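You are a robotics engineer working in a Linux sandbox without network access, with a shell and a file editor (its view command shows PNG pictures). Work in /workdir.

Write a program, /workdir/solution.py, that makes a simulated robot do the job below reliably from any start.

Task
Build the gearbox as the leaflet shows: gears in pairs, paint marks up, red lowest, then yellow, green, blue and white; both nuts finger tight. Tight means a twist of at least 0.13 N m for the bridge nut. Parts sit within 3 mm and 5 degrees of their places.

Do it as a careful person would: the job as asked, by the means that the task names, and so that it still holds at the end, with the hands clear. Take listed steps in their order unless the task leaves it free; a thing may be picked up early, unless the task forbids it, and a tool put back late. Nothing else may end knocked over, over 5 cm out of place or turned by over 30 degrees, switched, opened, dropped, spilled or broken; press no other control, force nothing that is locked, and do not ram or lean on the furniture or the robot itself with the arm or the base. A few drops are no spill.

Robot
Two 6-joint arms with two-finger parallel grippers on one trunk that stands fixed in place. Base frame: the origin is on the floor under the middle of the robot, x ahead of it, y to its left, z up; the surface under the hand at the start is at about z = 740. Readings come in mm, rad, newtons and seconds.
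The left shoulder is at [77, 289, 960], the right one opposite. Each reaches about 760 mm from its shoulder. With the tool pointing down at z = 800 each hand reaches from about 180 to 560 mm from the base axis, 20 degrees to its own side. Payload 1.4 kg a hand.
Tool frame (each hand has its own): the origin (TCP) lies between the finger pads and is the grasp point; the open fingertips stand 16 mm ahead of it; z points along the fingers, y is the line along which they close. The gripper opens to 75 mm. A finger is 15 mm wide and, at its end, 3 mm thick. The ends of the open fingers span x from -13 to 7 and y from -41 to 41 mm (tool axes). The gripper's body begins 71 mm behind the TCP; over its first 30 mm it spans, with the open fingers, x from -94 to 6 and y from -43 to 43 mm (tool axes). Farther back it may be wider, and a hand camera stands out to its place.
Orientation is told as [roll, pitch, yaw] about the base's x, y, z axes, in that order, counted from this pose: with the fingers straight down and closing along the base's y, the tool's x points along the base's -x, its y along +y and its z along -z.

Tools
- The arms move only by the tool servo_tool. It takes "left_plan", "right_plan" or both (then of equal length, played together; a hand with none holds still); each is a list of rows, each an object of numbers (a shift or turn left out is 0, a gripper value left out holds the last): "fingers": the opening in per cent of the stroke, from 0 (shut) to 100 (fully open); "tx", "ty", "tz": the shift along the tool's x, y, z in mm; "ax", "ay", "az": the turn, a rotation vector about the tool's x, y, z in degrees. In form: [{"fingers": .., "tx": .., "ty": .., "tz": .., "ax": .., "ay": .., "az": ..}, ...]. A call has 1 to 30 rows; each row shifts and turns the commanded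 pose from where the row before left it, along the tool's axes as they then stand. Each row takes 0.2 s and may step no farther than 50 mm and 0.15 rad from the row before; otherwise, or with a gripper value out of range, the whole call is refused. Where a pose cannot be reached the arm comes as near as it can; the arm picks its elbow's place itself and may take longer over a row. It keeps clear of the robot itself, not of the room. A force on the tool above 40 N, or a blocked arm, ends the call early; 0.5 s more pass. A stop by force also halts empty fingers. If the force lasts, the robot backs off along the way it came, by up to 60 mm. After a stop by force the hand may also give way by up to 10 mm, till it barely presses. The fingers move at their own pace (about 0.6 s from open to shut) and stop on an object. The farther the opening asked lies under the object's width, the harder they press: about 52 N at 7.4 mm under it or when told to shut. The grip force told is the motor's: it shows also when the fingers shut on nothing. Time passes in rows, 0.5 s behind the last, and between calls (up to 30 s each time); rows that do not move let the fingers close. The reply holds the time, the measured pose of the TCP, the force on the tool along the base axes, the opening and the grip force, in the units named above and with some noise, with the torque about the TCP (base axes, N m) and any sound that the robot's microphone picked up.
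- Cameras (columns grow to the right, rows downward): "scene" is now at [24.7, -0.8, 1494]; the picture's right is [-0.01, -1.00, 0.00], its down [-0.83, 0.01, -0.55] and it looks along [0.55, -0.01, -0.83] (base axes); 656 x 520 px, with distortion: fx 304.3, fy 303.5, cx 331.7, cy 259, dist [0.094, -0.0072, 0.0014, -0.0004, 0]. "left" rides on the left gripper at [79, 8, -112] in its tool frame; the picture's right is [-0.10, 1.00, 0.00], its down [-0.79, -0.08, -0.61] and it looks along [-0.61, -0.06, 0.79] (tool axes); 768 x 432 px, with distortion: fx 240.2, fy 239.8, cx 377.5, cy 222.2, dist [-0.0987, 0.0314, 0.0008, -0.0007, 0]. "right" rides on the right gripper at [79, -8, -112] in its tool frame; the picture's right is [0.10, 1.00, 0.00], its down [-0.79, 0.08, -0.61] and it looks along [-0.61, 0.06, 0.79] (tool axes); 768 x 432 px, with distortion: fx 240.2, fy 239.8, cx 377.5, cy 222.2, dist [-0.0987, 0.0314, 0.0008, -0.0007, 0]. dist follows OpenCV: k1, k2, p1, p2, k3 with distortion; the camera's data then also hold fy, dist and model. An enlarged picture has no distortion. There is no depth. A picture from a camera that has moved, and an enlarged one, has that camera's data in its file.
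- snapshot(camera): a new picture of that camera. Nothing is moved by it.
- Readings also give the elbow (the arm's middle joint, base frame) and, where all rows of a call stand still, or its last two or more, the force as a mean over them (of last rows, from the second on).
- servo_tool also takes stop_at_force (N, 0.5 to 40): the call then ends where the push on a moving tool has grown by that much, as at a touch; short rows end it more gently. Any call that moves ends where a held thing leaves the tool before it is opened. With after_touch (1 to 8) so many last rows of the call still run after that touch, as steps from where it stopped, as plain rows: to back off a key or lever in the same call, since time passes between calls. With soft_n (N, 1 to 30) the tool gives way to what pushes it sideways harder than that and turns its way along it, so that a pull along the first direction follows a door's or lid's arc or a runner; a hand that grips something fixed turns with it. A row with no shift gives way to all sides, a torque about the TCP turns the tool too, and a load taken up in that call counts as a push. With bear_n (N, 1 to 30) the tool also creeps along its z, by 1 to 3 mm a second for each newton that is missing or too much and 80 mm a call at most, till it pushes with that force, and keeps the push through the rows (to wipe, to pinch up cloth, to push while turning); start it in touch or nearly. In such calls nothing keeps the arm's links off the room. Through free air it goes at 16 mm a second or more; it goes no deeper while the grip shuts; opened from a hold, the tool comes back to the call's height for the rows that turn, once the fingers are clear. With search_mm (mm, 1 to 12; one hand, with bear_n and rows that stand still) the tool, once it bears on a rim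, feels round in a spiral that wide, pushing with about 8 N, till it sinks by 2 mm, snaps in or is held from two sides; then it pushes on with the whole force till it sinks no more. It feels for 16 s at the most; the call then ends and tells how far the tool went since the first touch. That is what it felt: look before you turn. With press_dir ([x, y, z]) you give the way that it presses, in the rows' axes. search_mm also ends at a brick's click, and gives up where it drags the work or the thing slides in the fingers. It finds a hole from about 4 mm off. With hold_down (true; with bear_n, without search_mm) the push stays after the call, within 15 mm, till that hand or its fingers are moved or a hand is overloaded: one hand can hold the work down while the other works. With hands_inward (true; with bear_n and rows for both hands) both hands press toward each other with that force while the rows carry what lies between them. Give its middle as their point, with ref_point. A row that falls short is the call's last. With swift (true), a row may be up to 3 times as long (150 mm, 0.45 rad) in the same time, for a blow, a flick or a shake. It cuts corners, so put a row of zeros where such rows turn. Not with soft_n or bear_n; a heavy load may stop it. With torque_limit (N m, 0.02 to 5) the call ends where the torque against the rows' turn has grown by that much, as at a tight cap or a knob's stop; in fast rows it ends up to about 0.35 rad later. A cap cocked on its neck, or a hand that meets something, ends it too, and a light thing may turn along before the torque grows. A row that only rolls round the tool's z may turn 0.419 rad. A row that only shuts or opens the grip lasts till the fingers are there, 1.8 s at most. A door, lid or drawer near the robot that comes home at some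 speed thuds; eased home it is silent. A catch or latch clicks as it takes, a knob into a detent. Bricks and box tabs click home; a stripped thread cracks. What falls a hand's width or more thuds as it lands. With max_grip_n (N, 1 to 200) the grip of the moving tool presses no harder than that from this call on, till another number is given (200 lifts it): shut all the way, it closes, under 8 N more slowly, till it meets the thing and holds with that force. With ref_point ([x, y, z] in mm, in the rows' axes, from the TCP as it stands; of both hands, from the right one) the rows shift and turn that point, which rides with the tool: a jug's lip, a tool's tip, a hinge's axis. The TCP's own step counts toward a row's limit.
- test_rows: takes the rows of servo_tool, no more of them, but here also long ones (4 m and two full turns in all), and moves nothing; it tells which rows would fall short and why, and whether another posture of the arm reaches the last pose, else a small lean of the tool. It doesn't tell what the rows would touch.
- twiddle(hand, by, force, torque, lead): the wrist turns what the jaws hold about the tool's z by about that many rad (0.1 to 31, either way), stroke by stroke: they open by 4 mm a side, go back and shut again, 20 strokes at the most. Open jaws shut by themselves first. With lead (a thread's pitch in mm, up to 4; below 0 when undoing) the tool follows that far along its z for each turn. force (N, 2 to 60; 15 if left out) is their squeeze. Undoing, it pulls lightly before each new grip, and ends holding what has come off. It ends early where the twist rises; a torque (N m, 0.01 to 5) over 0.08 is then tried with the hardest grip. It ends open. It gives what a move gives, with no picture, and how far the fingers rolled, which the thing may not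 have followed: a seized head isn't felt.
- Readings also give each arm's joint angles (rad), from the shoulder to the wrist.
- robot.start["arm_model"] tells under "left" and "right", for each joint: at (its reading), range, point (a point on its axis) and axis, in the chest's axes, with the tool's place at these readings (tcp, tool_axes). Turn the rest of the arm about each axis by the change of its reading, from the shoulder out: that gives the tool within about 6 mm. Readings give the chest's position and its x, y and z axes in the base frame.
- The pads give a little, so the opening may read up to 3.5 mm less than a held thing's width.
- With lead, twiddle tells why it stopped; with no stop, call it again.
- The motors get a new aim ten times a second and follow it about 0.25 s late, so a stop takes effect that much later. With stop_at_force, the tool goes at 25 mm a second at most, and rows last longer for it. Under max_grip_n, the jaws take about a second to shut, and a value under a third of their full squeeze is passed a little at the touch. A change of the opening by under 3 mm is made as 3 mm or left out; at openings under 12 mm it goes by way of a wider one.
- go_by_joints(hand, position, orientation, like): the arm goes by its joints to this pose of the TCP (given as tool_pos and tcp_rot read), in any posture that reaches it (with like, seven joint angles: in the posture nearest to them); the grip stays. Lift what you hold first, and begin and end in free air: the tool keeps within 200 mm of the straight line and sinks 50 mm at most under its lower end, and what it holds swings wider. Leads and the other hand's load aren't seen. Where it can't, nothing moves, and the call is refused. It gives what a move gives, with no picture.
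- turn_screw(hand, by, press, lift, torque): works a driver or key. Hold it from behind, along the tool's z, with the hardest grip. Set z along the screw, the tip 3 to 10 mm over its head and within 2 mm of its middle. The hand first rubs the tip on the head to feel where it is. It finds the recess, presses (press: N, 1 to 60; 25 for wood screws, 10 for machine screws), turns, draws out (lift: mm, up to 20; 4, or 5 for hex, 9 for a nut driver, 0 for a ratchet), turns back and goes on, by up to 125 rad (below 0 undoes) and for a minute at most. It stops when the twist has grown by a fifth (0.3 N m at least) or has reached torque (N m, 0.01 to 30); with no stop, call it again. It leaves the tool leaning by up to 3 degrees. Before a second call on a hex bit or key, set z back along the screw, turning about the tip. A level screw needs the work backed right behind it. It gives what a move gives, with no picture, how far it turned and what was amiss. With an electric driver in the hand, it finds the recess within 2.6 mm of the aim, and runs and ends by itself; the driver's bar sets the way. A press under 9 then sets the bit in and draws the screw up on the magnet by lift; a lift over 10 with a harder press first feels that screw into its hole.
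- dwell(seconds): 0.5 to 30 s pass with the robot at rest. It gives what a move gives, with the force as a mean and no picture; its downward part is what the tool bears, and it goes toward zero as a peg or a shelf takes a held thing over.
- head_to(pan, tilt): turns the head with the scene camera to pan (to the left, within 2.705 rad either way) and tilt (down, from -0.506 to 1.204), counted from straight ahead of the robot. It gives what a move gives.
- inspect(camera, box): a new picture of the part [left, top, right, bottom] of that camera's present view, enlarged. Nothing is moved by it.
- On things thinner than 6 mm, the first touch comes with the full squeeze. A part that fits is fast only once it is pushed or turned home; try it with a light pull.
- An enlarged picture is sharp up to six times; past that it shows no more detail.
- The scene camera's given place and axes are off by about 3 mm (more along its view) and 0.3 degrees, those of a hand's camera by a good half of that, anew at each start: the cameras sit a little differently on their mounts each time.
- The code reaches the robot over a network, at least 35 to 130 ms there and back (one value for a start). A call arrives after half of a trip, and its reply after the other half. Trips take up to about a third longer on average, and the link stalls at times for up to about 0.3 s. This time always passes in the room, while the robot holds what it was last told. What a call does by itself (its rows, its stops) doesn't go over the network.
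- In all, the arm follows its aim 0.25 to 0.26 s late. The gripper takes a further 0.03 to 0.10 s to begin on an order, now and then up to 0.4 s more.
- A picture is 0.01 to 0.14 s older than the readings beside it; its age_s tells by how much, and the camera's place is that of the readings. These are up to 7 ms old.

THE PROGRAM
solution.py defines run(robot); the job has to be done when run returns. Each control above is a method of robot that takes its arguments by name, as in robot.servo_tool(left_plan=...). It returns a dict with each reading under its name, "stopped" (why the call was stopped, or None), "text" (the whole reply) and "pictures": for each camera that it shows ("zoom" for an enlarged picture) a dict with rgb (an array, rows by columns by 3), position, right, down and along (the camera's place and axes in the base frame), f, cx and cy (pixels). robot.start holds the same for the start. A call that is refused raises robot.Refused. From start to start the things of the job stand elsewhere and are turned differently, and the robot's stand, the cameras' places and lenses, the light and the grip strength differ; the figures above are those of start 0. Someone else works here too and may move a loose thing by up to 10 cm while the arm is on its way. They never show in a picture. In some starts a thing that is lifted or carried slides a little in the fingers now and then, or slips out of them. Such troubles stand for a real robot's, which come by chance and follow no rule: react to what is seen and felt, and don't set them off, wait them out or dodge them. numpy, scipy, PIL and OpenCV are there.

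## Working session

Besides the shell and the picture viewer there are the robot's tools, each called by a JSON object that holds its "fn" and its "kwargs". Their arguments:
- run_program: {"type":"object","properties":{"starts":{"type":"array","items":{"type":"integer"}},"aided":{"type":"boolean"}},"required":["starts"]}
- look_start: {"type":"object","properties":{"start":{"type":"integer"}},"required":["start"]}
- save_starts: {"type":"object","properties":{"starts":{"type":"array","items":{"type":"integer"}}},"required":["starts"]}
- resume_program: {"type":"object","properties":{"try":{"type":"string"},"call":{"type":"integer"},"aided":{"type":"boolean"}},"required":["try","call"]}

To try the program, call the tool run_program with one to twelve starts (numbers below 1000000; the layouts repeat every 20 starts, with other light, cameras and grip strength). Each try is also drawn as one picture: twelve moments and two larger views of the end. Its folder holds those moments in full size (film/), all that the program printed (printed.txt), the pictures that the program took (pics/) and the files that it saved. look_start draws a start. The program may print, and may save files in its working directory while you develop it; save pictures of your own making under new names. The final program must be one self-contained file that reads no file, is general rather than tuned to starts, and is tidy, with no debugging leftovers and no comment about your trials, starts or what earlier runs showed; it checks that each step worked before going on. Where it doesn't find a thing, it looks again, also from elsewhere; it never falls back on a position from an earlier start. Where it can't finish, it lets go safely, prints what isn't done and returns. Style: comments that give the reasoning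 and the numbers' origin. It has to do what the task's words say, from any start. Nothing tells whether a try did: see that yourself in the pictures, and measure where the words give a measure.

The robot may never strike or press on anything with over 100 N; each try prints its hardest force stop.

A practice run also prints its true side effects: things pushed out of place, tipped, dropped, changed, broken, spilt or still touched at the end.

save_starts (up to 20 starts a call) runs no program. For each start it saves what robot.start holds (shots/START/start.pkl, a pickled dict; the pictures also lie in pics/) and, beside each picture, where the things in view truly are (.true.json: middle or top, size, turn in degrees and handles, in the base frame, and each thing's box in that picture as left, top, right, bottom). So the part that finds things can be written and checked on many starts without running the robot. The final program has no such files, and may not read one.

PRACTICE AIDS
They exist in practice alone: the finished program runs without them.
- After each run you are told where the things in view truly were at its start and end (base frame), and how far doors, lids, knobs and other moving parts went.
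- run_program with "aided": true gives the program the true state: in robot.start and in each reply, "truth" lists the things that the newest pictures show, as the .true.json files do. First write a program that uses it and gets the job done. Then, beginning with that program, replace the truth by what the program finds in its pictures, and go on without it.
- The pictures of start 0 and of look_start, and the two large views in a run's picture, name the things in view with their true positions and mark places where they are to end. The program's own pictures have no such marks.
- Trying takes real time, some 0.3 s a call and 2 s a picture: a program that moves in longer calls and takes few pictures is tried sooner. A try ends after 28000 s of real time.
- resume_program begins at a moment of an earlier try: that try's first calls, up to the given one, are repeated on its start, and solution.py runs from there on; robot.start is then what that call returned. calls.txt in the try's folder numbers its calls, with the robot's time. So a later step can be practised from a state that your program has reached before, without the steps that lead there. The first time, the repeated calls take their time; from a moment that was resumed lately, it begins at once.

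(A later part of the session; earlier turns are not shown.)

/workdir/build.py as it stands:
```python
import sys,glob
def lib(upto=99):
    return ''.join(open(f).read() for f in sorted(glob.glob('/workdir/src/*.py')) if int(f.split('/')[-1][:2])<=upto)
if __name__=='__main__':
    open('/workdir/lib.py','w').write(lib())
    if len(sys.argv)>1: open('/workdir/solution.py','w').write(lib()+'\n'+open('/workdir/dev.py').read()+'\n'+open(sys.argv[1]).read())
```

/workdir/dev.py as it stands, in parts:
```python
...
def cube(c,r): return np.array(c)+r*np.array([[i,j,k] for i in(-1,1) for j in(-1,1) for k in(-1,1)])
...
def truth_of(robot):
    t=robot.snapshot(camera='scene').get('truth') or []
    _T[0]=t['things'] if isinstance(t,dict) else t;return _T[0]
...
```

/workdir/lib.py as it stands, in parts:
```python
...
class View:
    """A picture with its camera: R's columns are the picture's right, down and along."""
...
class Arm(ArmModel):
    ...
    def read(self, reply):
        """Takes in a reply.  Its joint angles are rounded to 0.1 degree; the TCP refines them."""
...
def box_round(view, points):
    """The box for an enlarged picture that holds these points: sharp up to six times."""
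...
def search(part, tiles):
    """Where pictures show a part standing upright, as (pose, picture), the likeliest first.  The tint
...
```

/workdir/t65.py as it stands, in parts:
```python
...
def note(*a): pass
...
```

```bash
cd /workdir && sed -n 120,175p runs/063_start129/log.txt | cut -c1-170; python3 - <<'EOF'
import cv2,numpy as np
d='runs/063_start129/obs/'
ims=[cv2.resize(cv2.imread(d+'%03d.jpg'%k),(480,360)) for k in (2,3,4,5,8,32,33,34)]
cv2.imwrite('v.png',np.vstack([np.hstack(ims[:4]),np.hstack(ims[4:])]))
EOF
```

```text
checkpoint cp349
there 0.43 0.47 0.81 0.73 0.62 0.72 0.55 0.75 0.53 0.69 0.58 0.60 0.67 0.87 0.79 0.77 0.74 0.64 0.66 
plan left 3.9 lean 0.35 yaws [-0.69 -0.88]
  obs 42 0.61 [355.02  63.   759.48] d [ 0.42  0.67 -0.51] [ 0.1  -0.07  0.  ] t 358
   like thin collar 0.60
   at err [ 0.47 -0.34  0.1 ] rot [-0.04  0.02  0.04] F [0.2 0.2 2.1] gap 49.0
  obs 43 0.65 [354.24  63.21 782.37] d [-0.29 -0.44 -0.04] [ 0.07 -0.01 -0.18] t 366
held thin collar [ 0.07 -0.59  0.12] [-0.01 -0.04  0.07] gap 31.6
vantage [-10.   0.  20.]
  obs 44 0.15 [471.91  14.09 911.46] d [-2.78  8.35 -0.54] [ 0.01 -0.03 -0.  ] t 373
   like thin shaft 0.15
  obs 45 0.21 [460.04   8.4  911.28] d [-14.65   2.66  -0.72] [-0.    0.03  0.  ] t 376
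   like thin shaft 0.20
  obs 46 0.58 [469.45  12.32 980.45] d [ 0.06 -0.08 -0.08] [ -0.29  -0.55 -10.6 ] t 376
held thin collar [-0.07 -0.01  0.11] [-0.06 -0.12  0.02] gap 31.6
line_up 0.4 at 19
   lower err [-0.41  0.33  0.58] rot [ 0.02  0.09 -0.02] F [ 5.4 -4.1  0.5] gap 31.6
   lower err [ 0.23 -0.95  4.68] rot [-0.34 -0.44  0.06] F [ 1.1 -0.5  1. ] gap 31.6
  obs 47 0.56 [461.44   6.91 789.05] d [ 1.4  -1.49 -0.23] [0.12 0.09 0.1 ] t 390
   like thin collar 0.55
seated [ 1.4  -1.49 -0.23] [0.12 0.09 0.1 ]
== 3 thick collar 63
checkpoint cp400
there 0.07 0.72 0.63 0.72 0.55 0.75 0.54 0.69 0.58 0.59 0.67 0.87 0.78 0.78 0.74 0.63 0.66 adrift
base found [395.83 130.51 912.01] -4.424242581337624
plan left 6.6 lean 0.25 yaws [-0.98  0.02]
  obs 48 0.61 [ 354.82 -127.67  759.53] d [ 0.17  0.21 -0.47] [ 0.01 -0.04 -0.  ] t 425
   like thick collar 0.58
   at err [ 0.71 -1.    2.06] rot [-0.09 -0.06 -0.04] F [ 1.3 -3.3  0.6] gap 53.7
  obs 49 0.47 [ 352.79 -124.93  774.69] d [-0.16 -0.78  0.61] [0.54 0.61 0.01] t 434
  obs 50 0.48 [ 352.83 -124.9   774.76] d [-0.2  -0.66  0.49] [0.47 0.53 0.01] t 434
  obs 51 0.45 [ 352.81 -124.85  774.78] d [-0.23 -0.6   0.51] [0.59 0.55 0.01] t 434
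held thick collar [-0.54 -0.53 -0.38] [ 0.14 -0.32 -0.03] gap 36.4
vantage [ 10. -10.  10.]
  obs 52 0.19 [395.68 139.53 912.34] d [-0.14  9.02  0.34] [-0.01 -0.01 -0.  ] t 445
   like thick shaft 0.18
  obs 53 0.24 [400.49 137.69 912.24] d [4.66 7.18 0.24] [-0.03 -0.05  0.  ] t 448
   like thick shaft 0.24
  obs 54 0.62 [406.01 120.2  967.83] d [-0.1  -0.07  0.12] [-0.14  0.09 57.52] t 448
held thick collar [ 0.07 -0.06 -0.14] [ 0.09  0.19 -0.02] gap 36.4
line_up 0.7 at 18
   lower err [-0.53 -0.27  1.45] rot [-0.01 -0.14  0.07] F [0.6 0.1 1.2] gap 36.4
   lower err [ 0.57 -0.67  2.4 ] rot [-0.12 -0.12  0.04] F [ 0.  -0.5  0.1] gap 36.4
  obs 55 0.17 [397.86 136.13 789.69] d [-2.63 -1.56 -0.55] [-0.12  0.01 -4.42] t 463
   like thick collar 0.17
  obs 56 0.15 [394.54 138.42 789.19] d [-5.94  0.73 -1.05] [ 0.09  0.   -4.42] t 465
   like thick collar 0.15
seated [-5.94  0.73 -1.05] [ 0.09  0.   -4.42]
== 4 red bright gear 79
checkpoint cp471
gone thick sleeve
locate 1 thick sleeve [368. 432. 100. 176.] (0.0, 0.0) 0.30 None None
locate 2 thick sleeve [ 312.  406. -159.  -26.] (0.0, 0.0) 0.63 [375.67 -78.38 757.81] tilt 4
there 0.46 0.10 0.71 0.59 0.75 0.48 0.69 0.63 0.71 0.84 0.81 0.02 0.77 0.64 0.68 adrift
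base found [395.74 130.33 912.01] -4.493225856116984
plan left 7.6 lean 0.15 yaws [-0.65 -0.06]
```

View /workdir/v.png

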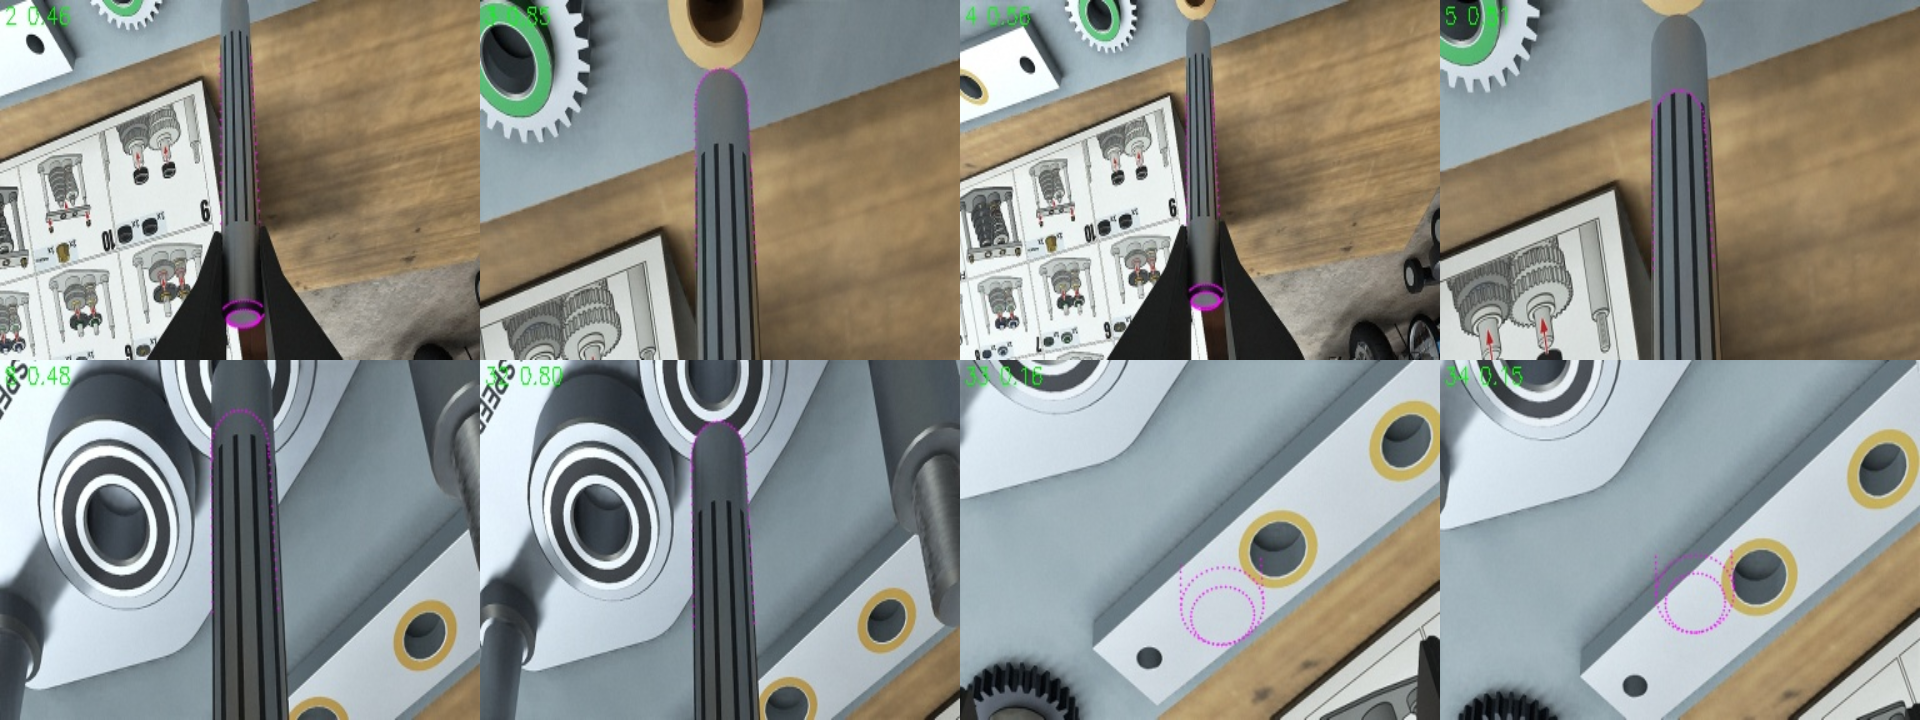

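```bash
cd /workdir && for s in 104 122 127; do grep -B5 'do not get down' runs/063_start$s/log.txt | cut -c1-150; done; grep -h 'at err' runs/063_*/log.txt runs/057_*/log.txt | sed 's/.*err \[//; s/\].*//' | awk '{print int($3+10.5)-10}' | sort -n | uniq -c | tr '\n' ';'; echo; python3 - <<'EOF'
import glob,re,collections,numpy as np
np.set_printoptions(precision=2,suppress=True,linewidth=170)
D=collections.defaultdict(list)
for f in sorted(glob.glob('/workdir/runs/0[456][03-7]_*/log.txt')):
    if '063_start129' in f or not re.search('040|054|057|063',f): continue
    L=open(f).read().split('\n')
    for i,l in enumerate(L):
        m=re.match(r'\s+like (.*) ([\d.]+)$',l)
        if not m: continue
        n=m[1];k='stud' if 'stud' in n else 'nut' if 'nut' in n else n.split()[-1]
        nxt=L[i+1].split()[0]
        ctx='seat' if nxt=='seated' else 'pick' if nxt=='at' else 'again' if nxt=='obs' and L[i+2].strip().startswith('like '+n) else 'fail' if nxt=='TROUBLE' else 'fixed'
        D[k,ctx].append((float(m[2]),f.split('start')[1][:-8]))
for k in sorted(D): v=sorted(D[k]);print(k,len(v),'med %.2f'%v[len(v)//2][0],' '.join('%.2f(%s)'%x for x in v[:9]))
EOF
```

```text
there 0.64 0.50 0.66 0.68 0.63 0.62 0.70 0.54 0.75 0.63 0.71 0.75 0.84 0.81 0.77 0.59 0.55 
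plan right 8.2 lean 0.25 yaws [0.33 1.82]
  obs 25 0.70 [ 365.26 -125.95  759.25] d [ 0.99  0.41 -0.79] [-0.06  0.03  0.  ] t 340
   like thick collar 0.70
   at err [0.79 0.43 8.53] rot [ 0.01 -0.06 -0.18] F [0.  0.8 9.4] gap 54.5
TROUBLE the fingers do not get down beside the thick collar [(array([ 272.21,  454.89, 1000.35]), 27.4), (array([ 364.94, -125.89,  777.82]), 54.5)] [
there 0.61 0.53 0.71 0.68 0.65 0.57 0.46 0.65 0.60 0.70 0.59 0.59 0.68 0.74 0.79 0.77 0.61 0.57 
plan left 3.8 lean 0.35 yaws [-0.69 -0.88]
  obs 15 0.61 [357.9   63.4  759.34] d [-0.02  0.62 -0.66] [ 0.08 -0.01 -0.  ] t 268
   like thin collar 0.61
   at err [-0.67  0.94  5.16] rot [ 0.27  0.05 -0.  ] F [-0.2  0.5  7.1] gap 49.3
TROUBLE the fingers do not get down beside the thin collar [(array([354.98,  66.18, 774.73]), 49.3), (array([ 264.78, -452.11,  997.93]), 32.3)] [357.
  obs 124 0.20 [588.52 -47.   768.81] d [-11.16   8.41   4.79] [ 0.21  0.01 -0.58] t 1206
   like bridge 0.20
  obs 125 0.17 [588.06 -47.11 768.49] d [-11.62   8.3    4.46] [ 0.28  0.   -0.81] t 1209
   like bridge 0.17
   at err [2.46 2.45 7.11] rot [ 0.74 -0.65  0.05] F [1.4 0.1 3. ] gap 57.5
TROUBLE the fingers do not get down beside the bridge [(array([ 269.15,  456.53, 1001.81]), 37.5), (array([589.79, -26.2 , 780.66]), 57.5)] [588.06 -4
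      1 -5;      5 -4;      2 -3;      6 -2;     17 -1;    121 0;     70 1;      4 2;      3 3;      1 5;      2 7;      1 9;      1 44;
('bearing', 'fixed') 55 med 0.71 0.57(41) 0.61(101) 0.61(41) 0.65(103) 0.65(104) 0.66(51) 0.66(75) 0.67(49) 0.67(51)
('bridge', 'again') 2 med 0.20 0.18(127) 0.20(127)
('bridge', 'pick') 25 med 0.67 0.17(127) 0.33(103) 0.40(104) 0.45(79) 0.50(77) 0.51(127) 0.56(111) 0.57(42) 0.60(106)
('bridge', 'seat') 22 med 0.68 0.19(127) 0.63(122) 0.64(106) 0.64(130) 0.65(41) 0.65(79) 0.66(111) 0.66(128) 0.67(101)
('collar', 'again') 4 med 0.24 0.22(73) 0.23(51) 0.24(103) 0.25(122)
('collar', 'pick') 51 med 0.65 0.53(101) 0.53(103) 0.55(128) 0.58(49) 0.58(73) 0.59(41) 0.60(104) 0.60(127) 0.60(130)
('collar', 'seat') 48 med 0.50 0.25(128) 0.26(103) 0.26(111) 0.29(79) 0.31(104) 0.33(103) 0.34(101) 0.38(41) 0.43(77)
('gear', 'again') 11 med 0.05 0.00(111) 0.01(103) 0.01(48) 0.02(104) 0.02(79) 0.05(127) 0.21(77) 0.22(48) 0.24(106)
('gear', 'fail') 4 med 0.01 0.00(111) 0.00(48) 0.01(103) 0.02(79)
('gear', 'fixed') 2 med 0.05 0.02(104) 0.05(127)
('gear', 'pick') 254 med 0.58 0.40(104) 0.41(104) 0.42(104) 0.45(104) 0.46(104) 0.46(127) 0.46(48) 0.46(76) 0.47(51)
('gear', 'seat') 239 med 0.56 0.19(106) 0.22(77) 0.23(49) 0.23(79) 0.24(48) 0.26(47) 0.26(51) 0.26(79) 0.28(49)
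('nut', 'again') 44 med 0.79 0.63(127) 0.70(76) 0.71(122) 0.73(128) 0.73(72) 0.73(75) 0.74(104) 0.74(106) 0.74(127)
('nut', 'fixed') 878 med 0.80 0.52(104) 0.52(127) 0.55(101) 0.55(72) 0.56(41) 0.56(41) 0.56(47) 0.57(101) 0.57(127)
('nut', 'pick') 66 med 0.71 0.60(127) 0.60(41) 0.63(111) 0.64(101) 0.66(101) 0.66(122) 0.66(128) 0.66(72) 0.66(75)
('nut', 'seat') 44 med 0.79 0.73(127) 0.75(104) 0.75(127) 0.76(106) 0.76(42) 0.76(72) 0.77(103) 0.77(111) 0.77(122)
('shaft', 'again') 2 med 0.23 0.19(127) 0.23(127)
('shaft', 'fixed') 344 med 0.74 0.25(127) 0.26(127) 0.54(127) 0.58(48) 0.61(104) 0.61(104) 0.61(41) 0.61(48) 0.61(49)
('shaft', 'pick') 48 med 0.71 0.47(104) 0.54(111) 0.55(77) 0.57(77) 0.59(51) 0.60(48) 0.61(103) 0.62(79) 0.65(127)
('shaft', 'seat') 48 med 0.75 0.68(103) 0.68(51) 0.70(130) 0.70(47) 0.71(104) 0.71(106) 0.71(128) 0.71(60) 0.71(72)
('sleeve', 'pick') 47 med 0.68 0.49(103) 0.51(101) 0.56(101) 0.56(41) 0.59(122) 0.61(42) 0.61(47) 0.62(127) 0.63(60)
('sleeve', 'seat') 46 med 0.51 0.32(127) 0.36(130) 0.36(60) 0.40(104) 0.41(41) 0.41(42) 0.41(77) 0.42(111) 0.44(105)
('stud', 'again') 1 med 0.09 0.09(127)
('stud', 'fail') 1 med 0.07 0.07(127)
('stud', 'fixed') 116 med 0.64 0.41(41) 0.41(41) 0.41(41) 0.42(101) 0.45(41) 0.45(48) 0.45(77) 0.45(77) 0.45(79)
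```

```bash
cd /workdir && awk '/== 12 white/{c++} c==1' runs/063_start127/log.txt | cut -c1-150 | head -60; awk '/== 16 bridge/{c++} c==2' runs/063_start127/log.txt | cut -c1-150 | head -30
```

```text
== 12 white bright gear 133
checkpoint cp771
there 0.64 0.50 0.70 0.68 0.76 0.75 0.61 0.57 0.62 
plan left 7.0 lean 0.45 yaws [-0.15 -0.36]
  obs 73 0.68 [390.76 249.55 770.24] d [ 0.72 -1.35 -0.77] [-0.02 -0.1   0.  ] t 779
   like white bright gear 0.68
   at err [-0.22 -0.41 -0.23] rot [0.01 0.37 0.01] F [1.  0.1 1.6] gap 46.1
  obs 74 0.37 [389.91 249.44 794.12] d [ 0.17 -0.56  0.07] [-0.11 -0.61 -0.03] t 787
  obs 75 0.35 [390.13 249.38 793.93] d [ 0.27 -0.61 -0.2 ] [-0.14 -0.66 -0.03] t 787
  obs 76 0.38 [392.67 249.35 792.46] d [ 2.82 -0.63 -1.67] [-0.03 -1.1  -0.02] t 787
held white bright gear [-1.87 -0.21  2.75] [-0.05 -1.01  0.02] gap 29.1
vantage [ 0. 50. 10.]
still moving [ 0.89 -0.64  0.26]
  obs 77 0.76 [473.96   6.5  912.07] d [-0.07  0.01  0.07] [ 0.03 -0.09  0.  ] t 798
   like thin shaft 0.76
  obs 78 0.32 [491.54  52.11 964.43] d [-0.4  -0.55  0.15] [  0.03   0.16 -11.86] t 798
  obs 79 0.32 [489.91  53.03 965.6 ] d [-2.03  0.36  1.32] [ -0.03   0.42 -11.86] t 798
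  obs 80 0.36 [496.89  50.79 974.5 ] d [ 4.95 -1.88 10.22] [  7.21  27.48 -11.74] t 798
held white bright gear [-9.05 -0.03 -7.11] [-0.02 28.22  0.14] gap 29.1
line_up 0.3 at 30
   lower err [10.5  -5.76 27.07] rot [-2.48 -4.31  0.8 ] F [-1.2  0.6  3.4] gap 29.1
vantage [0. 0. 0.]
  obs 81 0.54 [473.73   6.17 911.51] d [-0.23 -0.34 -0.49] [ 0.1  -0.22 -0.  ] t 812
   like thin shaft 0.54
  obs 82 0.35 [474.79   7.44 953.79] d [-0.13  0.    4.07] [  0.18  -1.82 -11.71] t 812
  obs 83 0.57 [472.38   7.55 958.  ] d [-2.54  0.11  8.29] [  0.19  -4.59 -11.53] t 812
held white bright gear [-5.18 -0.75 -6.91] [-0.73 -4.06  0.65] gap 29.1
line_up 1.3 at 23
   lower err [ 3.57 -1.25 18.33] rot [-0.86 -1.65  0.26] F [-3.5  1.3  5.4] gap 29.3
vantage [0. 0. 0.]
  obs 84 0.27 [477.63  14.46 911.3 ] d [ 3.9  8.3 -0.7] [-0.15 -0.19  0.  ] t 830
   like thin shaft 0.26
  obs 85 0.17 [472.98   6.09 940.04] d [-0.34 -0.34 -2.41] [  0.59   1.01 -12.18] t 830
  obs 86 0.60 [472.52   6.59 934.44] d [-0.81  0.17 -8.01] [ -0.95   5.92 -11.64] t 830
held white bright gear [ 6.46 -0.02  4.81] [ 1.4   4.28 -2.46] gap 29.3
line_up 3.2 at 23
   lower err [11.39 -8.36 26.57] rot [-2.66 -4.14  0.23] F [-1.7  0.7  5. ] gap 29.1
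vantage [0. 0. 0.]
  obs 87 0.19 [475.55  24.39 910.23] d [-2.08  9.92 -1.77] [ 0.07 -0.12  0.  ] t 848
   like thin shaft 0.19
  obs 88 0.66 [473.11   7.12 911.42] d [-4.52 -7.35 -0.58] [0.06 0.04 0.  ] t 851
   like thin shaft 0.66
  obs 89 0.15 [471.32  18.25 946.61] d [-0.36 -0.21 -3.87] [  1.2    2.98 -11.16] t 851
  obs 90 0.36 [469.8   19.89 941.  ] d [-1.88  1.44 -9.49] [  1.31   2.75 -11.17] t 851
  obs 91 0.54 [469.59  18.32 970.96] d [-2.09 -0.14 20.47] [  0.53  -5.66 -11.01] t 851
held white bright gear [-14.5   0.  -14.6] [-1.11 -8.18  0.67] gap 29.1
line_up 4.9 at 23
   lower err [ 6.15 -3.17 35.08] rot [-2.04 -3.92  0.45] F [-6.6  3.8 15.7] gap 29.3
vantage [-10.   0.   0.]
  obs 92 0.23 [480.17   4.72 915.09] d [ 7.06 -2.4   3.09] [ 0.03 -0.    0.  ] t 870
   like thin shaft 0.23
  obs 93 0.25 [465.59   4.1  909.4 ] d [-7.51 -3.02 -2.6 ] [-0.03  0.23  0.  ] t 873
   like thin shaft 0.25
  obs 94 0.37 [470.52   8.27 952.8 ] d [-0.05 -0.03  1.03] [  0.33  -1.82 -10.7 ] t 873
  obs 95 0.59 [470.1    8.37 957.12] d [-0.47  0.07  5.34] [  0.47  -3.68 -10.51] t 873
held white bright gear [-3.51 -0.11 -4.05] [-1.56 -2.28  1.24] gap 29.1
line_up 7.0 at 23
   lower err [ 7.68 -1.82 16.19] rot [-0.72 -2.75  0.89] F [5.1 2.4 1.9] gap 29.3
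TROUBLE the white bright gear does not go onto its shaft [(array([458.61,   6.43, 925.16]), 29.3), (array([ 267.4 , -448.54,  996.89]), 44.9)] [390.76
== 16 bridge 194
checkpoint cp1214
still moving [-2.    0.32 -0.9 ]
gone bridge
locate 4 bridge [ 530.  634. -162.  204.] (0.0, 0.0) 0.60 [580.12  64.02 756.4 ] tilt 1
there 0.53 0.63 0.59 0.62 
plan (np.float64(5.249999999999999), 12.0, <<run_path>.Arm object at 0x7f868c96f4d0>, -1, 0.75, np.float64(0.22500000000000003))
  obs 126 0.51 [579.95  39.62 763.39] d [ 0.46  0.44 -0.61] [-0.1  -0.1  -1.01] t 1281
   like bridge 0.51
   at err [0.36 0.42 0.68] rot [ 0.03 -0.09  0.05] F [-5.9  1.3  0.9] gap 59.5
  obs 127 0.59 [559.34 160.95 792.49] d [ 1.58 -1.74  0.73] [  -0.35    1.5  -169.17] t 1290
  obs 128 0.63 [596.05 -35.93 792.28] d [-0.84 -0.47  3.4 ] [-0.48  0.39 10.56] t 1290
held bridge [-1.69 -1.08  1.41] [ 0.87 -0.56  0.68] gap 43.5
vantage [-40. -60.  20.]
  obs 129 0.71 [473.45  69.59 925.56] d [-1.63 -0.08 -0.44] [ 0.02 -0.39  0.  ] t 1302
   like stud by the thin shaft 0.71
  obs 130 0.46 [ 472.57 -130.48  926.13] d [-1.66 -0.15  0.13] [-0.01 -0.23  0.  ] t 1302
   like stud by the thick shaft 0.46
studs apart 200.0715844646842
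  obs 131 0.71 [414.31 108.53 974.87] d [ 0.03 -0.08  1.54] [  1.54  -0.9  179.15] t 1302
  obs 132 0.73 [411.96 -91.57 973.9 ] d [ 0.61 -0.13  1.01] [ 0.15  0.64 -0.67] t 1302
held bridge [-0.48  0.15 -0.23] [-0.11  0.27  0.01] gap 43.5
line_up 0.5 at 38
   lower err [ 0.95 -0.09  4.94] rot [ 0.07 -0.33  0.05] F [ 5.1 -2.5  0.2] gap 43.5
  obs 133 0.68 [473.81  69.69 932.96] d [-0.53  0.19  0.35] [ -0.65  -0.6  179.94] t 1311
  obs 134 0.75 [ 473.63 -130.38  932.18] d [ 0.02 -0.08  0.55] [ 0.13 -0.41 -0.05] t 1311
held bridge [ 0.01 -0.16 -0.01] [-0.17  0.03  0.01] gap 43.5
height [22.57 22.12]
   lower err [ 0.05 -2.52 15.56] rot [-1.07 -0.61 -0.16] F [ 5.5 -1.8  5.1] gap 43.5
  obs 135 0.60 [473.6   67.59 922.54] d [-0.21  0.64  1.63] [ -0.67   0.24 179.75] t 1314
```

```bash
cd /workdir && awk '/== 16 bridge/{c++} c>=2' runs/063_start127/log.txt | cut -c1-150 | sed -n 31,82p; python3 - <<'EOF'
import cv2,numpy as np
d='runs/063_start127/obs/'
ims=[cv2.resize(cv2.imread(d+'%03d.jpg'%k),(480,330)) for k in (74,76,78,80,124,125,135,136)]
cv2.imwrite('v.png',np.vstack([np.hstack(ims[:4]),np.hstack(ims[4:])]))
EOF
```

```text
  obs 136 0.70 [ 472.67 -132.49  923.43] d [-0.05 -0.08  0.37] [-0.36 -0.35 -0.27] t 1314
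held bridge [ 0.59  0.1  -0.17] [ 0.09  0.71 -0.28] gap 43.5
height [12.1  13.37]
   lower err [ 0.32 -1.2  27.67] rot [-1.68 -1.25 -0.05] F [0.4 0.3 4.2] gap 43.5
  obs 137 0.56 [473.94  68.48 922.09] d [-0.06  0.29  2.05] [ -2.44   0.69 179.52] t 1318
  obs 138 0.68 [ 472.81 -131.56  924.43] d [ 0.49 -0.05  0.83] [-0.8  -1.56 -0.31] t 1318
held bridge [ 0.35 -0.04  0.08] [-0.23  0.89  0.24] gap 43.5
height [11.59 14.37]
   lower err [-0.71 -2.75 39.65] rot [-3.05 -0.97 -0.44] F [ 2.2  2.2 11.4] gap 43.5
  obs 139 0.53 [473.12  65.86 921.07] d [-0.45 -0.55  4.25] [ -1.01   1.48 179.3 ] t 1321
  obs 140 0.72 [ 471.4  -133.87  922.95] d [ 0.7   0.22 -1.43] [-0.42 -0.39 -0.49] t 1321
held bridge [0.46 0.01 1.08] [ 0.27  2.64 -0.53] gap 43.5
height [11.43 12.88]
vantage [-20. -70.   0.]
  obs 141 0.67 [473.59  69.25 925.76] d [ 0.15 -0.34 -0.24] [ 0.13 -0.37 -0.  ] t 1330
   like stud by the thin shaft 0.67
  obs 142 0.48 [ 472.41 -129.66  926.27] d [-0.16  0.82  0.27] [-0.   -0.16 -0.  ] t 1330
   like stud by the thick shaft 0.48
studs apart 198.91297304187052
  obs 143 0.75 [404.25  89.15 953.84] d [-0.02  0.12 -0.11] [  1.54   0.11 179.76] t 1330
  obs 144 0.73 [ 403.37 -110.9   954.37] d [-0.05 -0.05  0.27] [-0.21  0.87 -0.25] t 1330
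held bridge [0.13 0.06 0.03] [ 0.23 -0.09 -0.31] gap 43.5
line_up 0.5 at 37
   lower err [-0.42 -0.02 -2.17] rot [-0.14 -0.   -0.01] F [ 2.7 -2.3 -0.4] gap 43.5
  obs 145 0.73 [473.16  69.08 925.3 ] d [-0.03 -0.13 -0.07] [  0.36   0.18 179.67] t 1339
  obs 146 0.74 [ 471.99 -130.96  925.94] d [-0.03 -0.05  0.25] [-0.26  0.12 -0.34] t 1339
held bridge [-0.08  0.05  0.19] [ 0.09 -0.1  -0.11] gap 43.5
height [14.79 15.68]
   lower err [ 0.68 -1.11 15.66] rot [-0.82 -0.6   0.07] F [ 4.9 -1.2  5.6] gap 43.5
  obs 147 0.68 [474.17  67.94 921.93] d [-0.05 -0.12  0.31] [ -0.73   1.18 179.76] t 1343
  obs 148 0.74 [ 473.21 -132.07  924.54] d [-0.12 -0.03 -0.  ] [-0.81 -0.55 -0.27] t 1343
held bridge [-0.05  0.01  0.06] [ 0.02  0.05 -0.05] gap 43.5
height [11.47 14.28]
   lower err [ 0.27 -1.57 27.42] rot [-1.35 -1.2  -0.  ] F [1.1 1.4 7.1] gap 43.5
  obs 149 0.67 [473.73  67.42 921.55] d [-0.28 -0.11  1.01] [ -1.7    1.36 179.72] t 1346
  obs 150 0.76 [ 472.58 -132.55  924.4 ] d [-0.19  0.01 -0.17] [-0.89 -1.23 -0.32] t 1346
held bridge [0.34 0.09 0.17] [ 0.03  0.67 -0.18] gap 43.5
height [11.05 14.14]
   lower err [-0.67 -2.68 39.88] rot [-3.71 -0.88 -0.63] F [1.8 2.1 9.6] gap 43.5
  obs 151 0.72 [473.05  66.36 921.42] d [-0.99  0.32  5.16] [ -0.52   1.16 179.54] t 1350
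  obs 152 0.64 [ 471.44 -133.58  923.69] d [-0.03  0.04 -0.32] [-0.73 -0.31 -0.46] t 1350
held bridge [1.31 0.13 0.93] [ 0.06  3.   -0.75] gap 43.5
height [10.89 13.43]
vantage [-20. -70.   0.]
  obs 153 0.64 [473.76  69.21 925.88] d [ 0.17 -0.04 -0.12] [-0.09 -0.43 -0.  ] t 1358
   like stud by the thin shaft 0.64
  obs 154 0.54 [ 472.63 -129.66  926.18] d [ 0.22 -0.    0.18] [-0.08 -0.06  0.  ] t 1358
   like stud by the thick shaft 0.54
studs apart 198.87039014607055
  obs 155 0.70 [405.02  89.23 953.7 ] d [ 0.04 -0.02  0.26] [  0.27   0.85 179.24] t 1358
  obs 156 0.78 [ 402.39 -110.71  955.37] d [ 0.    0.03 -0.24] [-0.52  0.05 -0.75] t 1358
held bridge [0.05 0.03 0.03] [-0.07  0.08  0.1 ] gap 43.5
```

View /workdir/v.png

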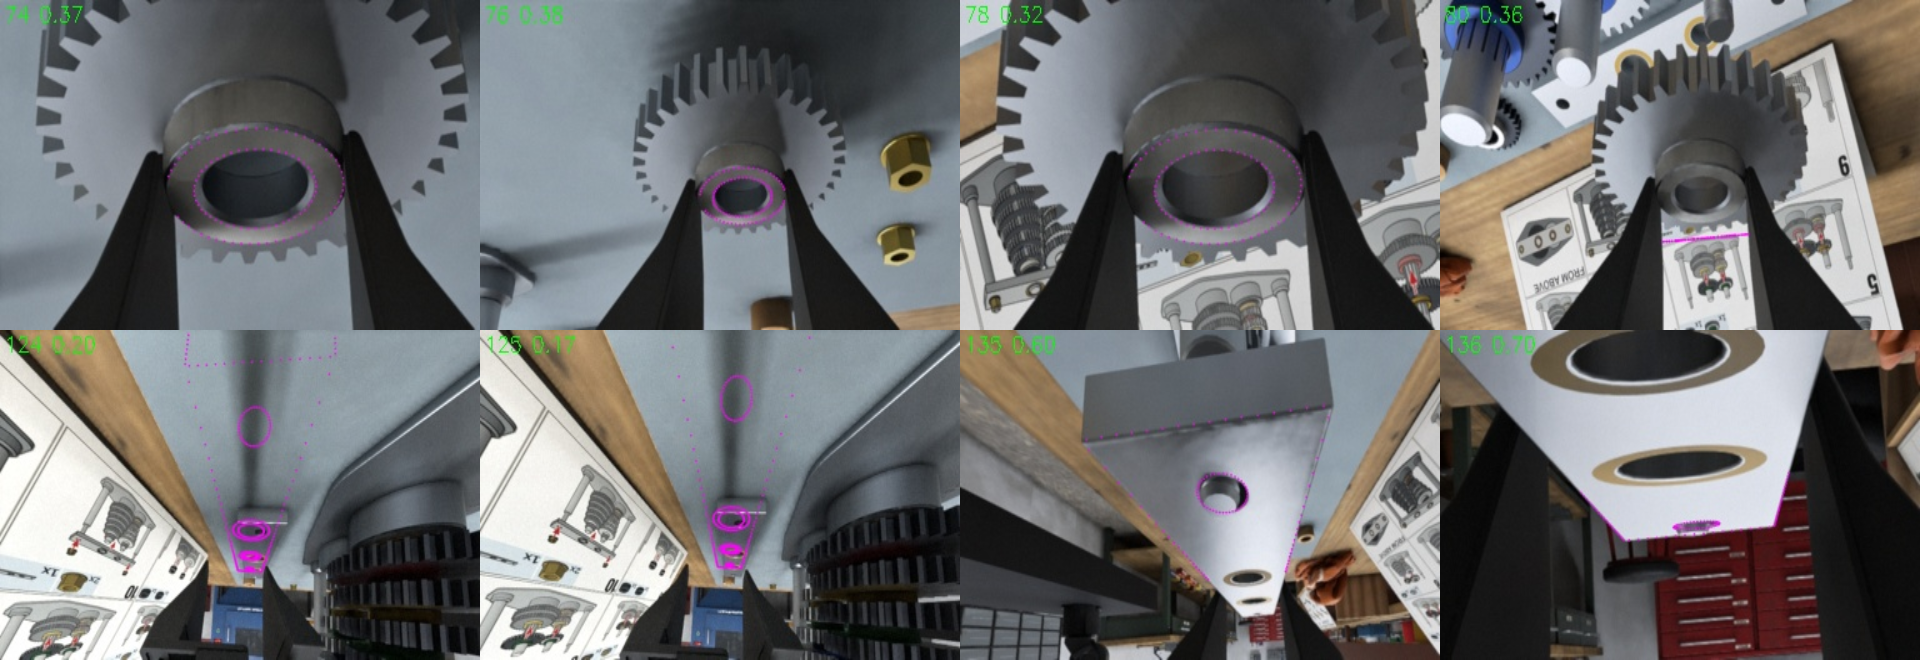

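```bash
cd /workdir && awk '/== 16 bridge/{c++} c>=2' runs/063_start127/log.txt | sed -n '83,$p' | awk '/== 17/{exit} 1' | grep -v -E '^held|lower err' | cut -c1-170; ls runs/063_start127/film | head -20; for s in 104 122; do grep -A8 'do not get down' runs/063_start$s/log.txt | tail -5| cut -c1-150; done
```

```text
line_up 0.6 at 37
  obs 157 0.71 [473.26  70.25 929.21] d [-0.07  0.01  0.  ] [ -0.17   0.26 179.79] t 1368
  obs 158 0.43 [ 472.16 -129.74  930.  ] d [-0.37  0.01  0.2 ] [-0.4  -0.48 -0.31] t 1368
height [18.22 19.62]
  obs 159 0.72 [473.89  67.82 921.87] d [-0.11 -0.01  0.88] [ -0.09   1.28 179.79] t 1372
  obs 160 0.80 [ 473.05 -132.13  924.36] d [-0.11  0.03 -0.37] [-0.73 -0.12 -0.24] t 1372
height [11.42 13.98]
  obs 161 0.65 [473.26  66.83 921.4 ] d [-0.52  0.27  3.16] [  0.32   1.31 179.62] t 1375
  obs 162 0.63 [ 471.83 -133.01  923.78] d [-0.13  0.13 -0.54] [-0.67  0.17 -0.42] t 1375
height [11.06 13.4 ]
  obs 163 0.54 [468.97  67.19 920.72] d [-4.91  0.58  5.54] [  -1.24   -1.94 -178.49] t 1378
  obs 164 0.81 [ 474.95 -132.32  921.37] d [ 0.72  0.37 -3.66] [0.47 0.69 1.63] t 1378
height [12.66 10.99]
vantage [-10. -70.   0.]
  obs 165 0.67 [474.13  68.76 925.74] d [ 0.37 -0.45 -0.26] [-0.08 -0.31 -0.  ] t 1387
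   like stud by the thin shaft 0.67
  obs 166 0.09 [ 482.79 -126.83  925.96] d [10.16  2.83 -0.04] [ 0.03 -0.1  -0.  ] t 1387
   like stud by the thick shaft 0.09
  obs 167 0.07 [ 483.22 -126.32  925.69] d [10.59  3.35 -0.31] [ 0.02 -0.09 -0.  ] t 1390
   like stud by the thick shaft 0.07
TROUBLE the stud by the thick shaft is not to be seen where it should be [(array([404.72,  -8.13, 970.1 ]), 43.5), (array([ 264.72, -447.82,  997.02]), 67.5)] [579.95  39
== 16 bridge 264
checkpoint cp1390
   feel err [ 5.52  1.4  19.  ] rot [ 0.84 -0.25  1.88] F [-0.8  0.3  3.6] gap 43.5
still moving [-0.63  1.31 -0.4 ]
  obs 168 0.18 [469.39 -54.36 908.77] d [-3.79  1.88 -1.47] [ 0.05  0.13 -0.21] t 1429
   like bridge 0.18
  obs 169 0.19 [473.7  -57.3  910.59] d [ 0.52 -1.07  0.34] [ 0.06 -0.06 -0.65] t 1432
   like bridge 0.19
seated [ 0.52 -1.07  0.34] [ 0.06 -0.06 -0.65]
00_0s.png
01_89s.png
02_172s.png
03_302s.png
04_499s.png
05_713s.png
06_814s.png
07_1059s.png
08_1371s.png
09_1793s.png
10_1957s.png
11_2256s.png
gone thick collar
locate 1 thick collar [ 312.  450. -285. -123.] (0.0, 0.0) 0.64 [ 365.84 -126.43  755.5 ] tilt 1
gone red dark gear
locate 2 red dark gear [ 312.  450. -285. -123.] (0.0, 0.0) 0.76 [ 392.97 -191.7   760.77] tilt 0
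there 0.63 0.49 0.67 0.00 0.60 0.70 0.55 0.74 0.63 0.72 0.75 0.84 0.81 0.76 0.60 0.54 
gone thin collar
locate 1 thin collar [330. 436.  40. 189.] (0.0, 0.0) 0.38 [405.64  75.63 754.66] tilt 6
locate 2 thin collar [338. 378.  43.  83.] (0.0, 0.0) 0.63 [358.45  62.64 754.93] tilt 1
gone yellow bright gear
locate 3 yellow bright gear [330. 436.  40. 189.] (0.0, 0.0) 0.51 [399.82  80.83 763.97] tilt 2
```

View /workdir/runs/063_start127/film.png

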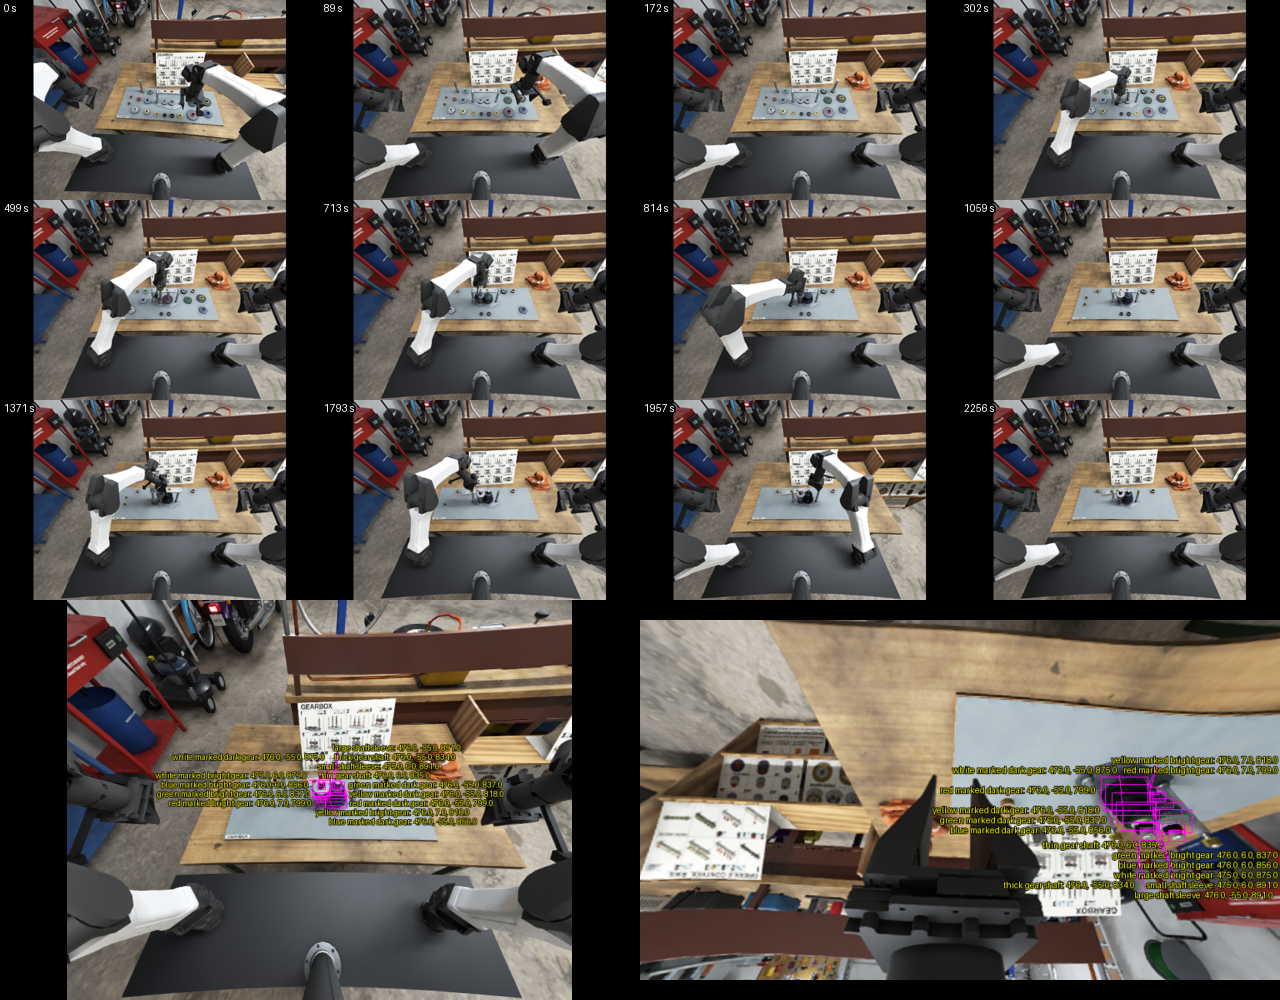

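```bash
cd /workdir && python3 - <<'EOF'
import cv2,numpy as np
d='runs/063_start127/obs/'
ims=[cv2.resize(cv2.imread(d+'%03d.jpg'%k),(480,330)) for k in (126,147,148,149,163,166,169,116)]
cv2.imwrite('v.png',np.vstack([np.hstack(ims[:4]),np.hstack(ims[4:])]))
EOF
grep -n -E '^==|seated' runs/063_start127/log.txt | sed -n 20,42p | tr '\n' ' ' | cut -c1-1500; grep -n servo runs/063_start127/calls.txt | awk '$2>1335 && $2<1352'
```

```text
232:seated [0.78 0.51 0.62] [ 0.1  -0.25 -0.24] 233:== 10 blue bright gear 119 252:seated [ 0.6  -0.37 -0.55] [ 0.15  0.22 -0.24] 253:== 11 blue dark gear 126 274:seated [-0.38  1.32  0.26] [-0.01 -0.34 -0.24] 275:== 12 white bright gear 133 334:== 12 white bright gear 141 367:seated [ 0.5  -0.72  0.18] [ 0.22  0.05 -0.24] 368:== 13 white dark gear 177 389:seated [-0.31 -0.45 -0.12] [ 0.07 -0.34 -0.24] 390:== 14 thin sleeve 182 409:seated [0.15 0.66 0.35] [ 0.15  0.29 -0.24] 410:== 15 thick sleeve 186 429:seated [ 0.12  0.19 -0.14] [-0.14 -0.22 -0.24] 430:== 16 bridge 189 440:== 16 bridge 194 551:== 16 bridge 264 559:seated [ 0.52 -1.07  0.34] [ 0.06 -0.06 -0.65] 560:== 17 nut by the thin shaft 268 581:seated [-1.06 -0.39  8.99] [  0.18  -0.42 -31.6 ] 662:== 18 nut by the thick shaft 280 689:seated [-0.3  -0.37  8.99] [ 0.14 -0.4  17.17] 
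810:810 1335.8 s servo_tool
811:811 1338.2 s servo_tool
815:815 1341.9 s servo_tool
819:819 1345.5 s servo_tool
823:823 1349.0 s servo_tool
```

View /workdir/v.png

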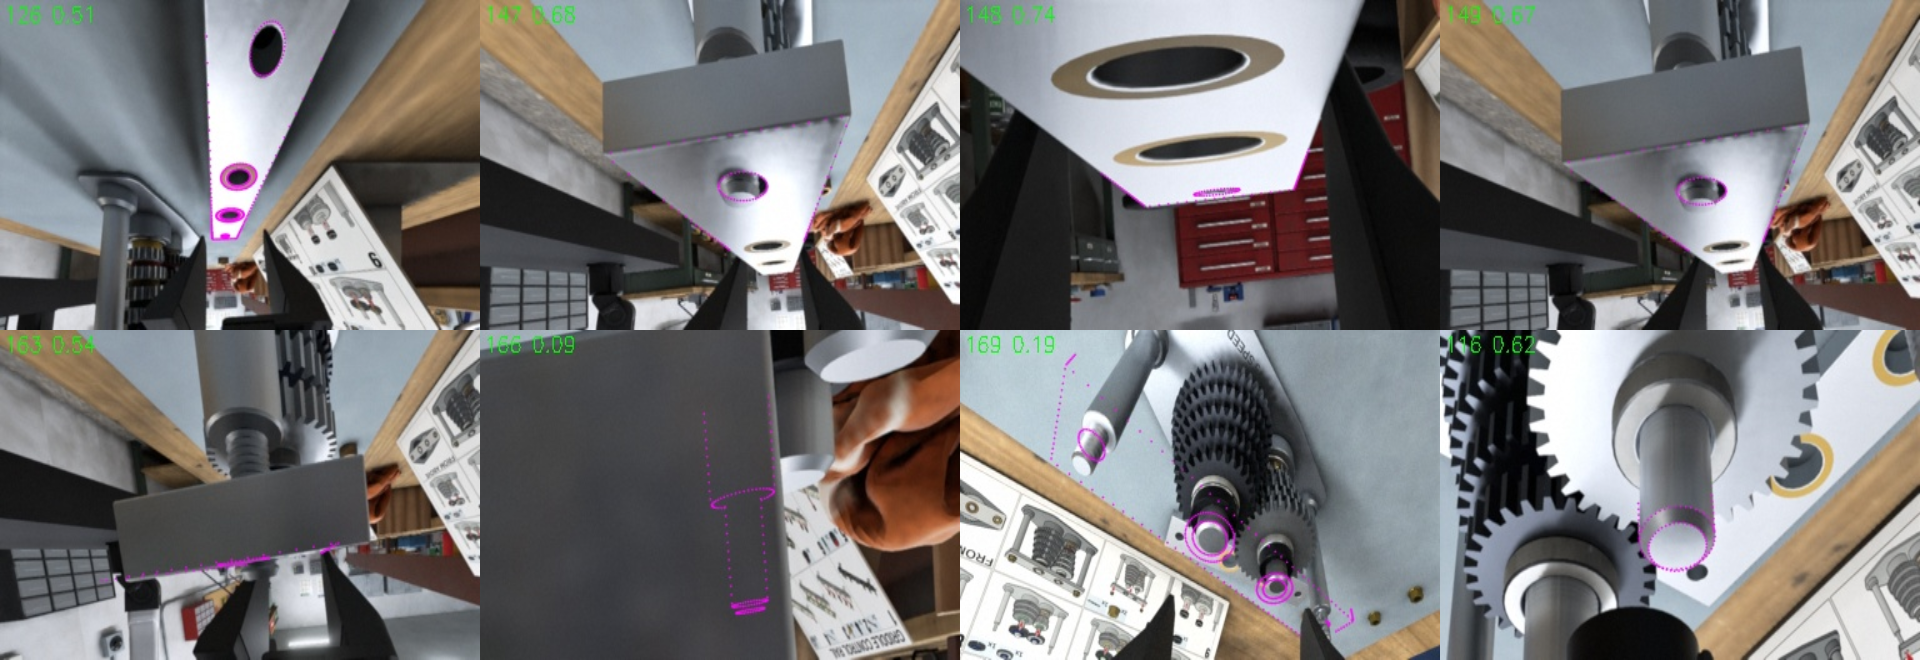

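```bash
cd /workdir && cat > e38.py <<'EOF'
def run(robot):
    lens=View(robot.snapshot(camera='scene')['pictures']['scene'])
    v=View(robot.inspect(camera='scene',box=box_round(lens,cube((475,-30,915),1)+np.array([[0,y,0] for y in (-110,110)*4])))['pictures']['zoom'])
    cv2.imwrite('v.png',v.rgb[...,::-1])
    t=truth_of(robot)
    for x in t: note({k:x[k] for k in x if k in('name','centre','tilt','middle')})
EOF
python3 build.py e38.py
```

```text
(no output)
```

{"fn": "resume_program", "kwargs": {"try": "063_start127", "call": 816, "aided": true}}

```text
start 127: the program ran to its end; ended at 1343 s after 3 calls; force stops 0; side effects: gearbox bridge is still touched; picture: runs/064_start127/film.png
truly, at the start (base frame, mm): thin gear shaft middle [590.0, 225.0, 829.0], turned -90.0 degrees; small thrust collar middle [360.0, 65.0, 756.0], turned -90.0 degrees; red marked bright gear middle [495.0, 240.0, 761.0], turned -90.0 degrees; yellow marked bright gear middle [375.0, 150.0, 761.0], turned -90.0 degrees; green marked bright gear middle [585.0, 150.0, 761.0], turned -90.0 degrees; blue marked bright gear middle [485.0, 160.0, 761.0], turned -90.0 degrees; white marked bright gear middle [390.0, 250.0, 761.0], turned -90.0 degrees; small shaft sleeve middle [355.0, 0.0, 758.0], turned -90.0 degrees; thick gear shaft middle [590.0, -295.0, 829.0], turned -90.0 degrees; large thrust collar middle [360.0, -125.0, 756.0], turned -90.0 degrees; red marked dark gear middle [375.0, -225.0, 761.0], turned -90.0 degrees; yellow marked dark gear middle [510.0, -355.0, 761.0], turned -90.0 degrees; green marked dark gear middle [490.0, -235.0, 761.0], turned -90.0 degrees; blue marked dark gear middle [395.0, -345.0, 761.0], turned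 -90.0 degrees; white marked dark gear middle [587.0, -210.0, 761.0], turned -90.0 degrees; large shaft sleeve middle [355.0, -60.0, 758.0], turned -90.0 degrees
truly, at the end (base frame, mm): thin gear shaft middle [474.0, 7.0, 835.0], turned -123.0 degrees; small thrust collar middle [475.0, 7.0, 786.0], turned -59.0 degrees; red marked bright gear middle [474.0, 7.0, 799.0], turned -89.0 degrees; yellow marked bright gear middle [474.0, 7.0, 818.0], turned -72.0 degrees; green marked bright gear middle [474.0, 7.0, 837.0], turned -81.0 degrees; blue marked bright gear middle [473.0, 6.0, 856.0], turned -79.0 degrees; white marked bright gear middle [473.0, 6.0, 875.0], turned -99.0 degrees; small shaft sleeve middle [472.0, 6.0, 891.0], turned -80.0 degrees; thick gear shaft middle [475.0, -54.0, 834.0], turned -59.0 degrees; large thrust collar middle [475.0, -55.0, 786.0], turned -90.0 degrees; red marked dark gear middle [475.0, -54.0, 799.0], turned -101.0 degrees; yellow marked dark gear middle [476.0, -55.0, 818.0], turned -23.0 degrees; green marked dark gear middle [475.0, -54.0, 837.0], turned -39.0 degrees; blue marked dark gear middle [476.0, -55.0, 856.0], turned -22.0 degrees; white marked dark gear middle [475.0, -54.0, 875.0], turned -40.0 degrees; large shaft sleeve middle [475.0, -54.0, 891.0], turned -127.0 degrees
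```

```bash
cd /workdir && grep -E 'shaft|bridge' runs/064_start127/log.txt | cut -c1-150; awk '/== 12 white/{c++} c==2' runs/063_start127/log.txt | grep -E -A1 'obs' | grep -B1 'like th.* shaft' | grep obs | cut -c1-100 | head
```

```text
{'name': 'thin gear shaft', 'centre': [474.0, 7.0, 835.0], 'tilt': 2}
{'name': 'small shaft sleeve', 'centre': [472.0, 6.0, 891.0], 'tilt': 0}
{'name': 'thick gear shaft', 'centre': [475.0, -54.0, 834.0], 'tilt': 0}
{'name': 'large shaft sleeve', 'centre': [475.0, -54.0, 891.0], 'tilt': 0}
  obs 102 0.69 [469.21   6.19 912.21] d [3.62 2.09 0.21] [ 0.09 -0.13  0.  ] t 1029
  obs 109 0.67 [473.77 -54.32 912.27] d [-0.7   2.38  0.27] [-0.01 -0.1   0.  ] t 1080
  obs 116 0.62 [469.11   6.25 912.45] d [-0.1   0.06  0.45] [ 0.06 -0.3   0.  ] t 1127
  obs 121 0.72 [473.44 -55.31 911.75] d [-0.33 -0.99 -0.25] [-0.06  0.04  0.  ] t 1172
```

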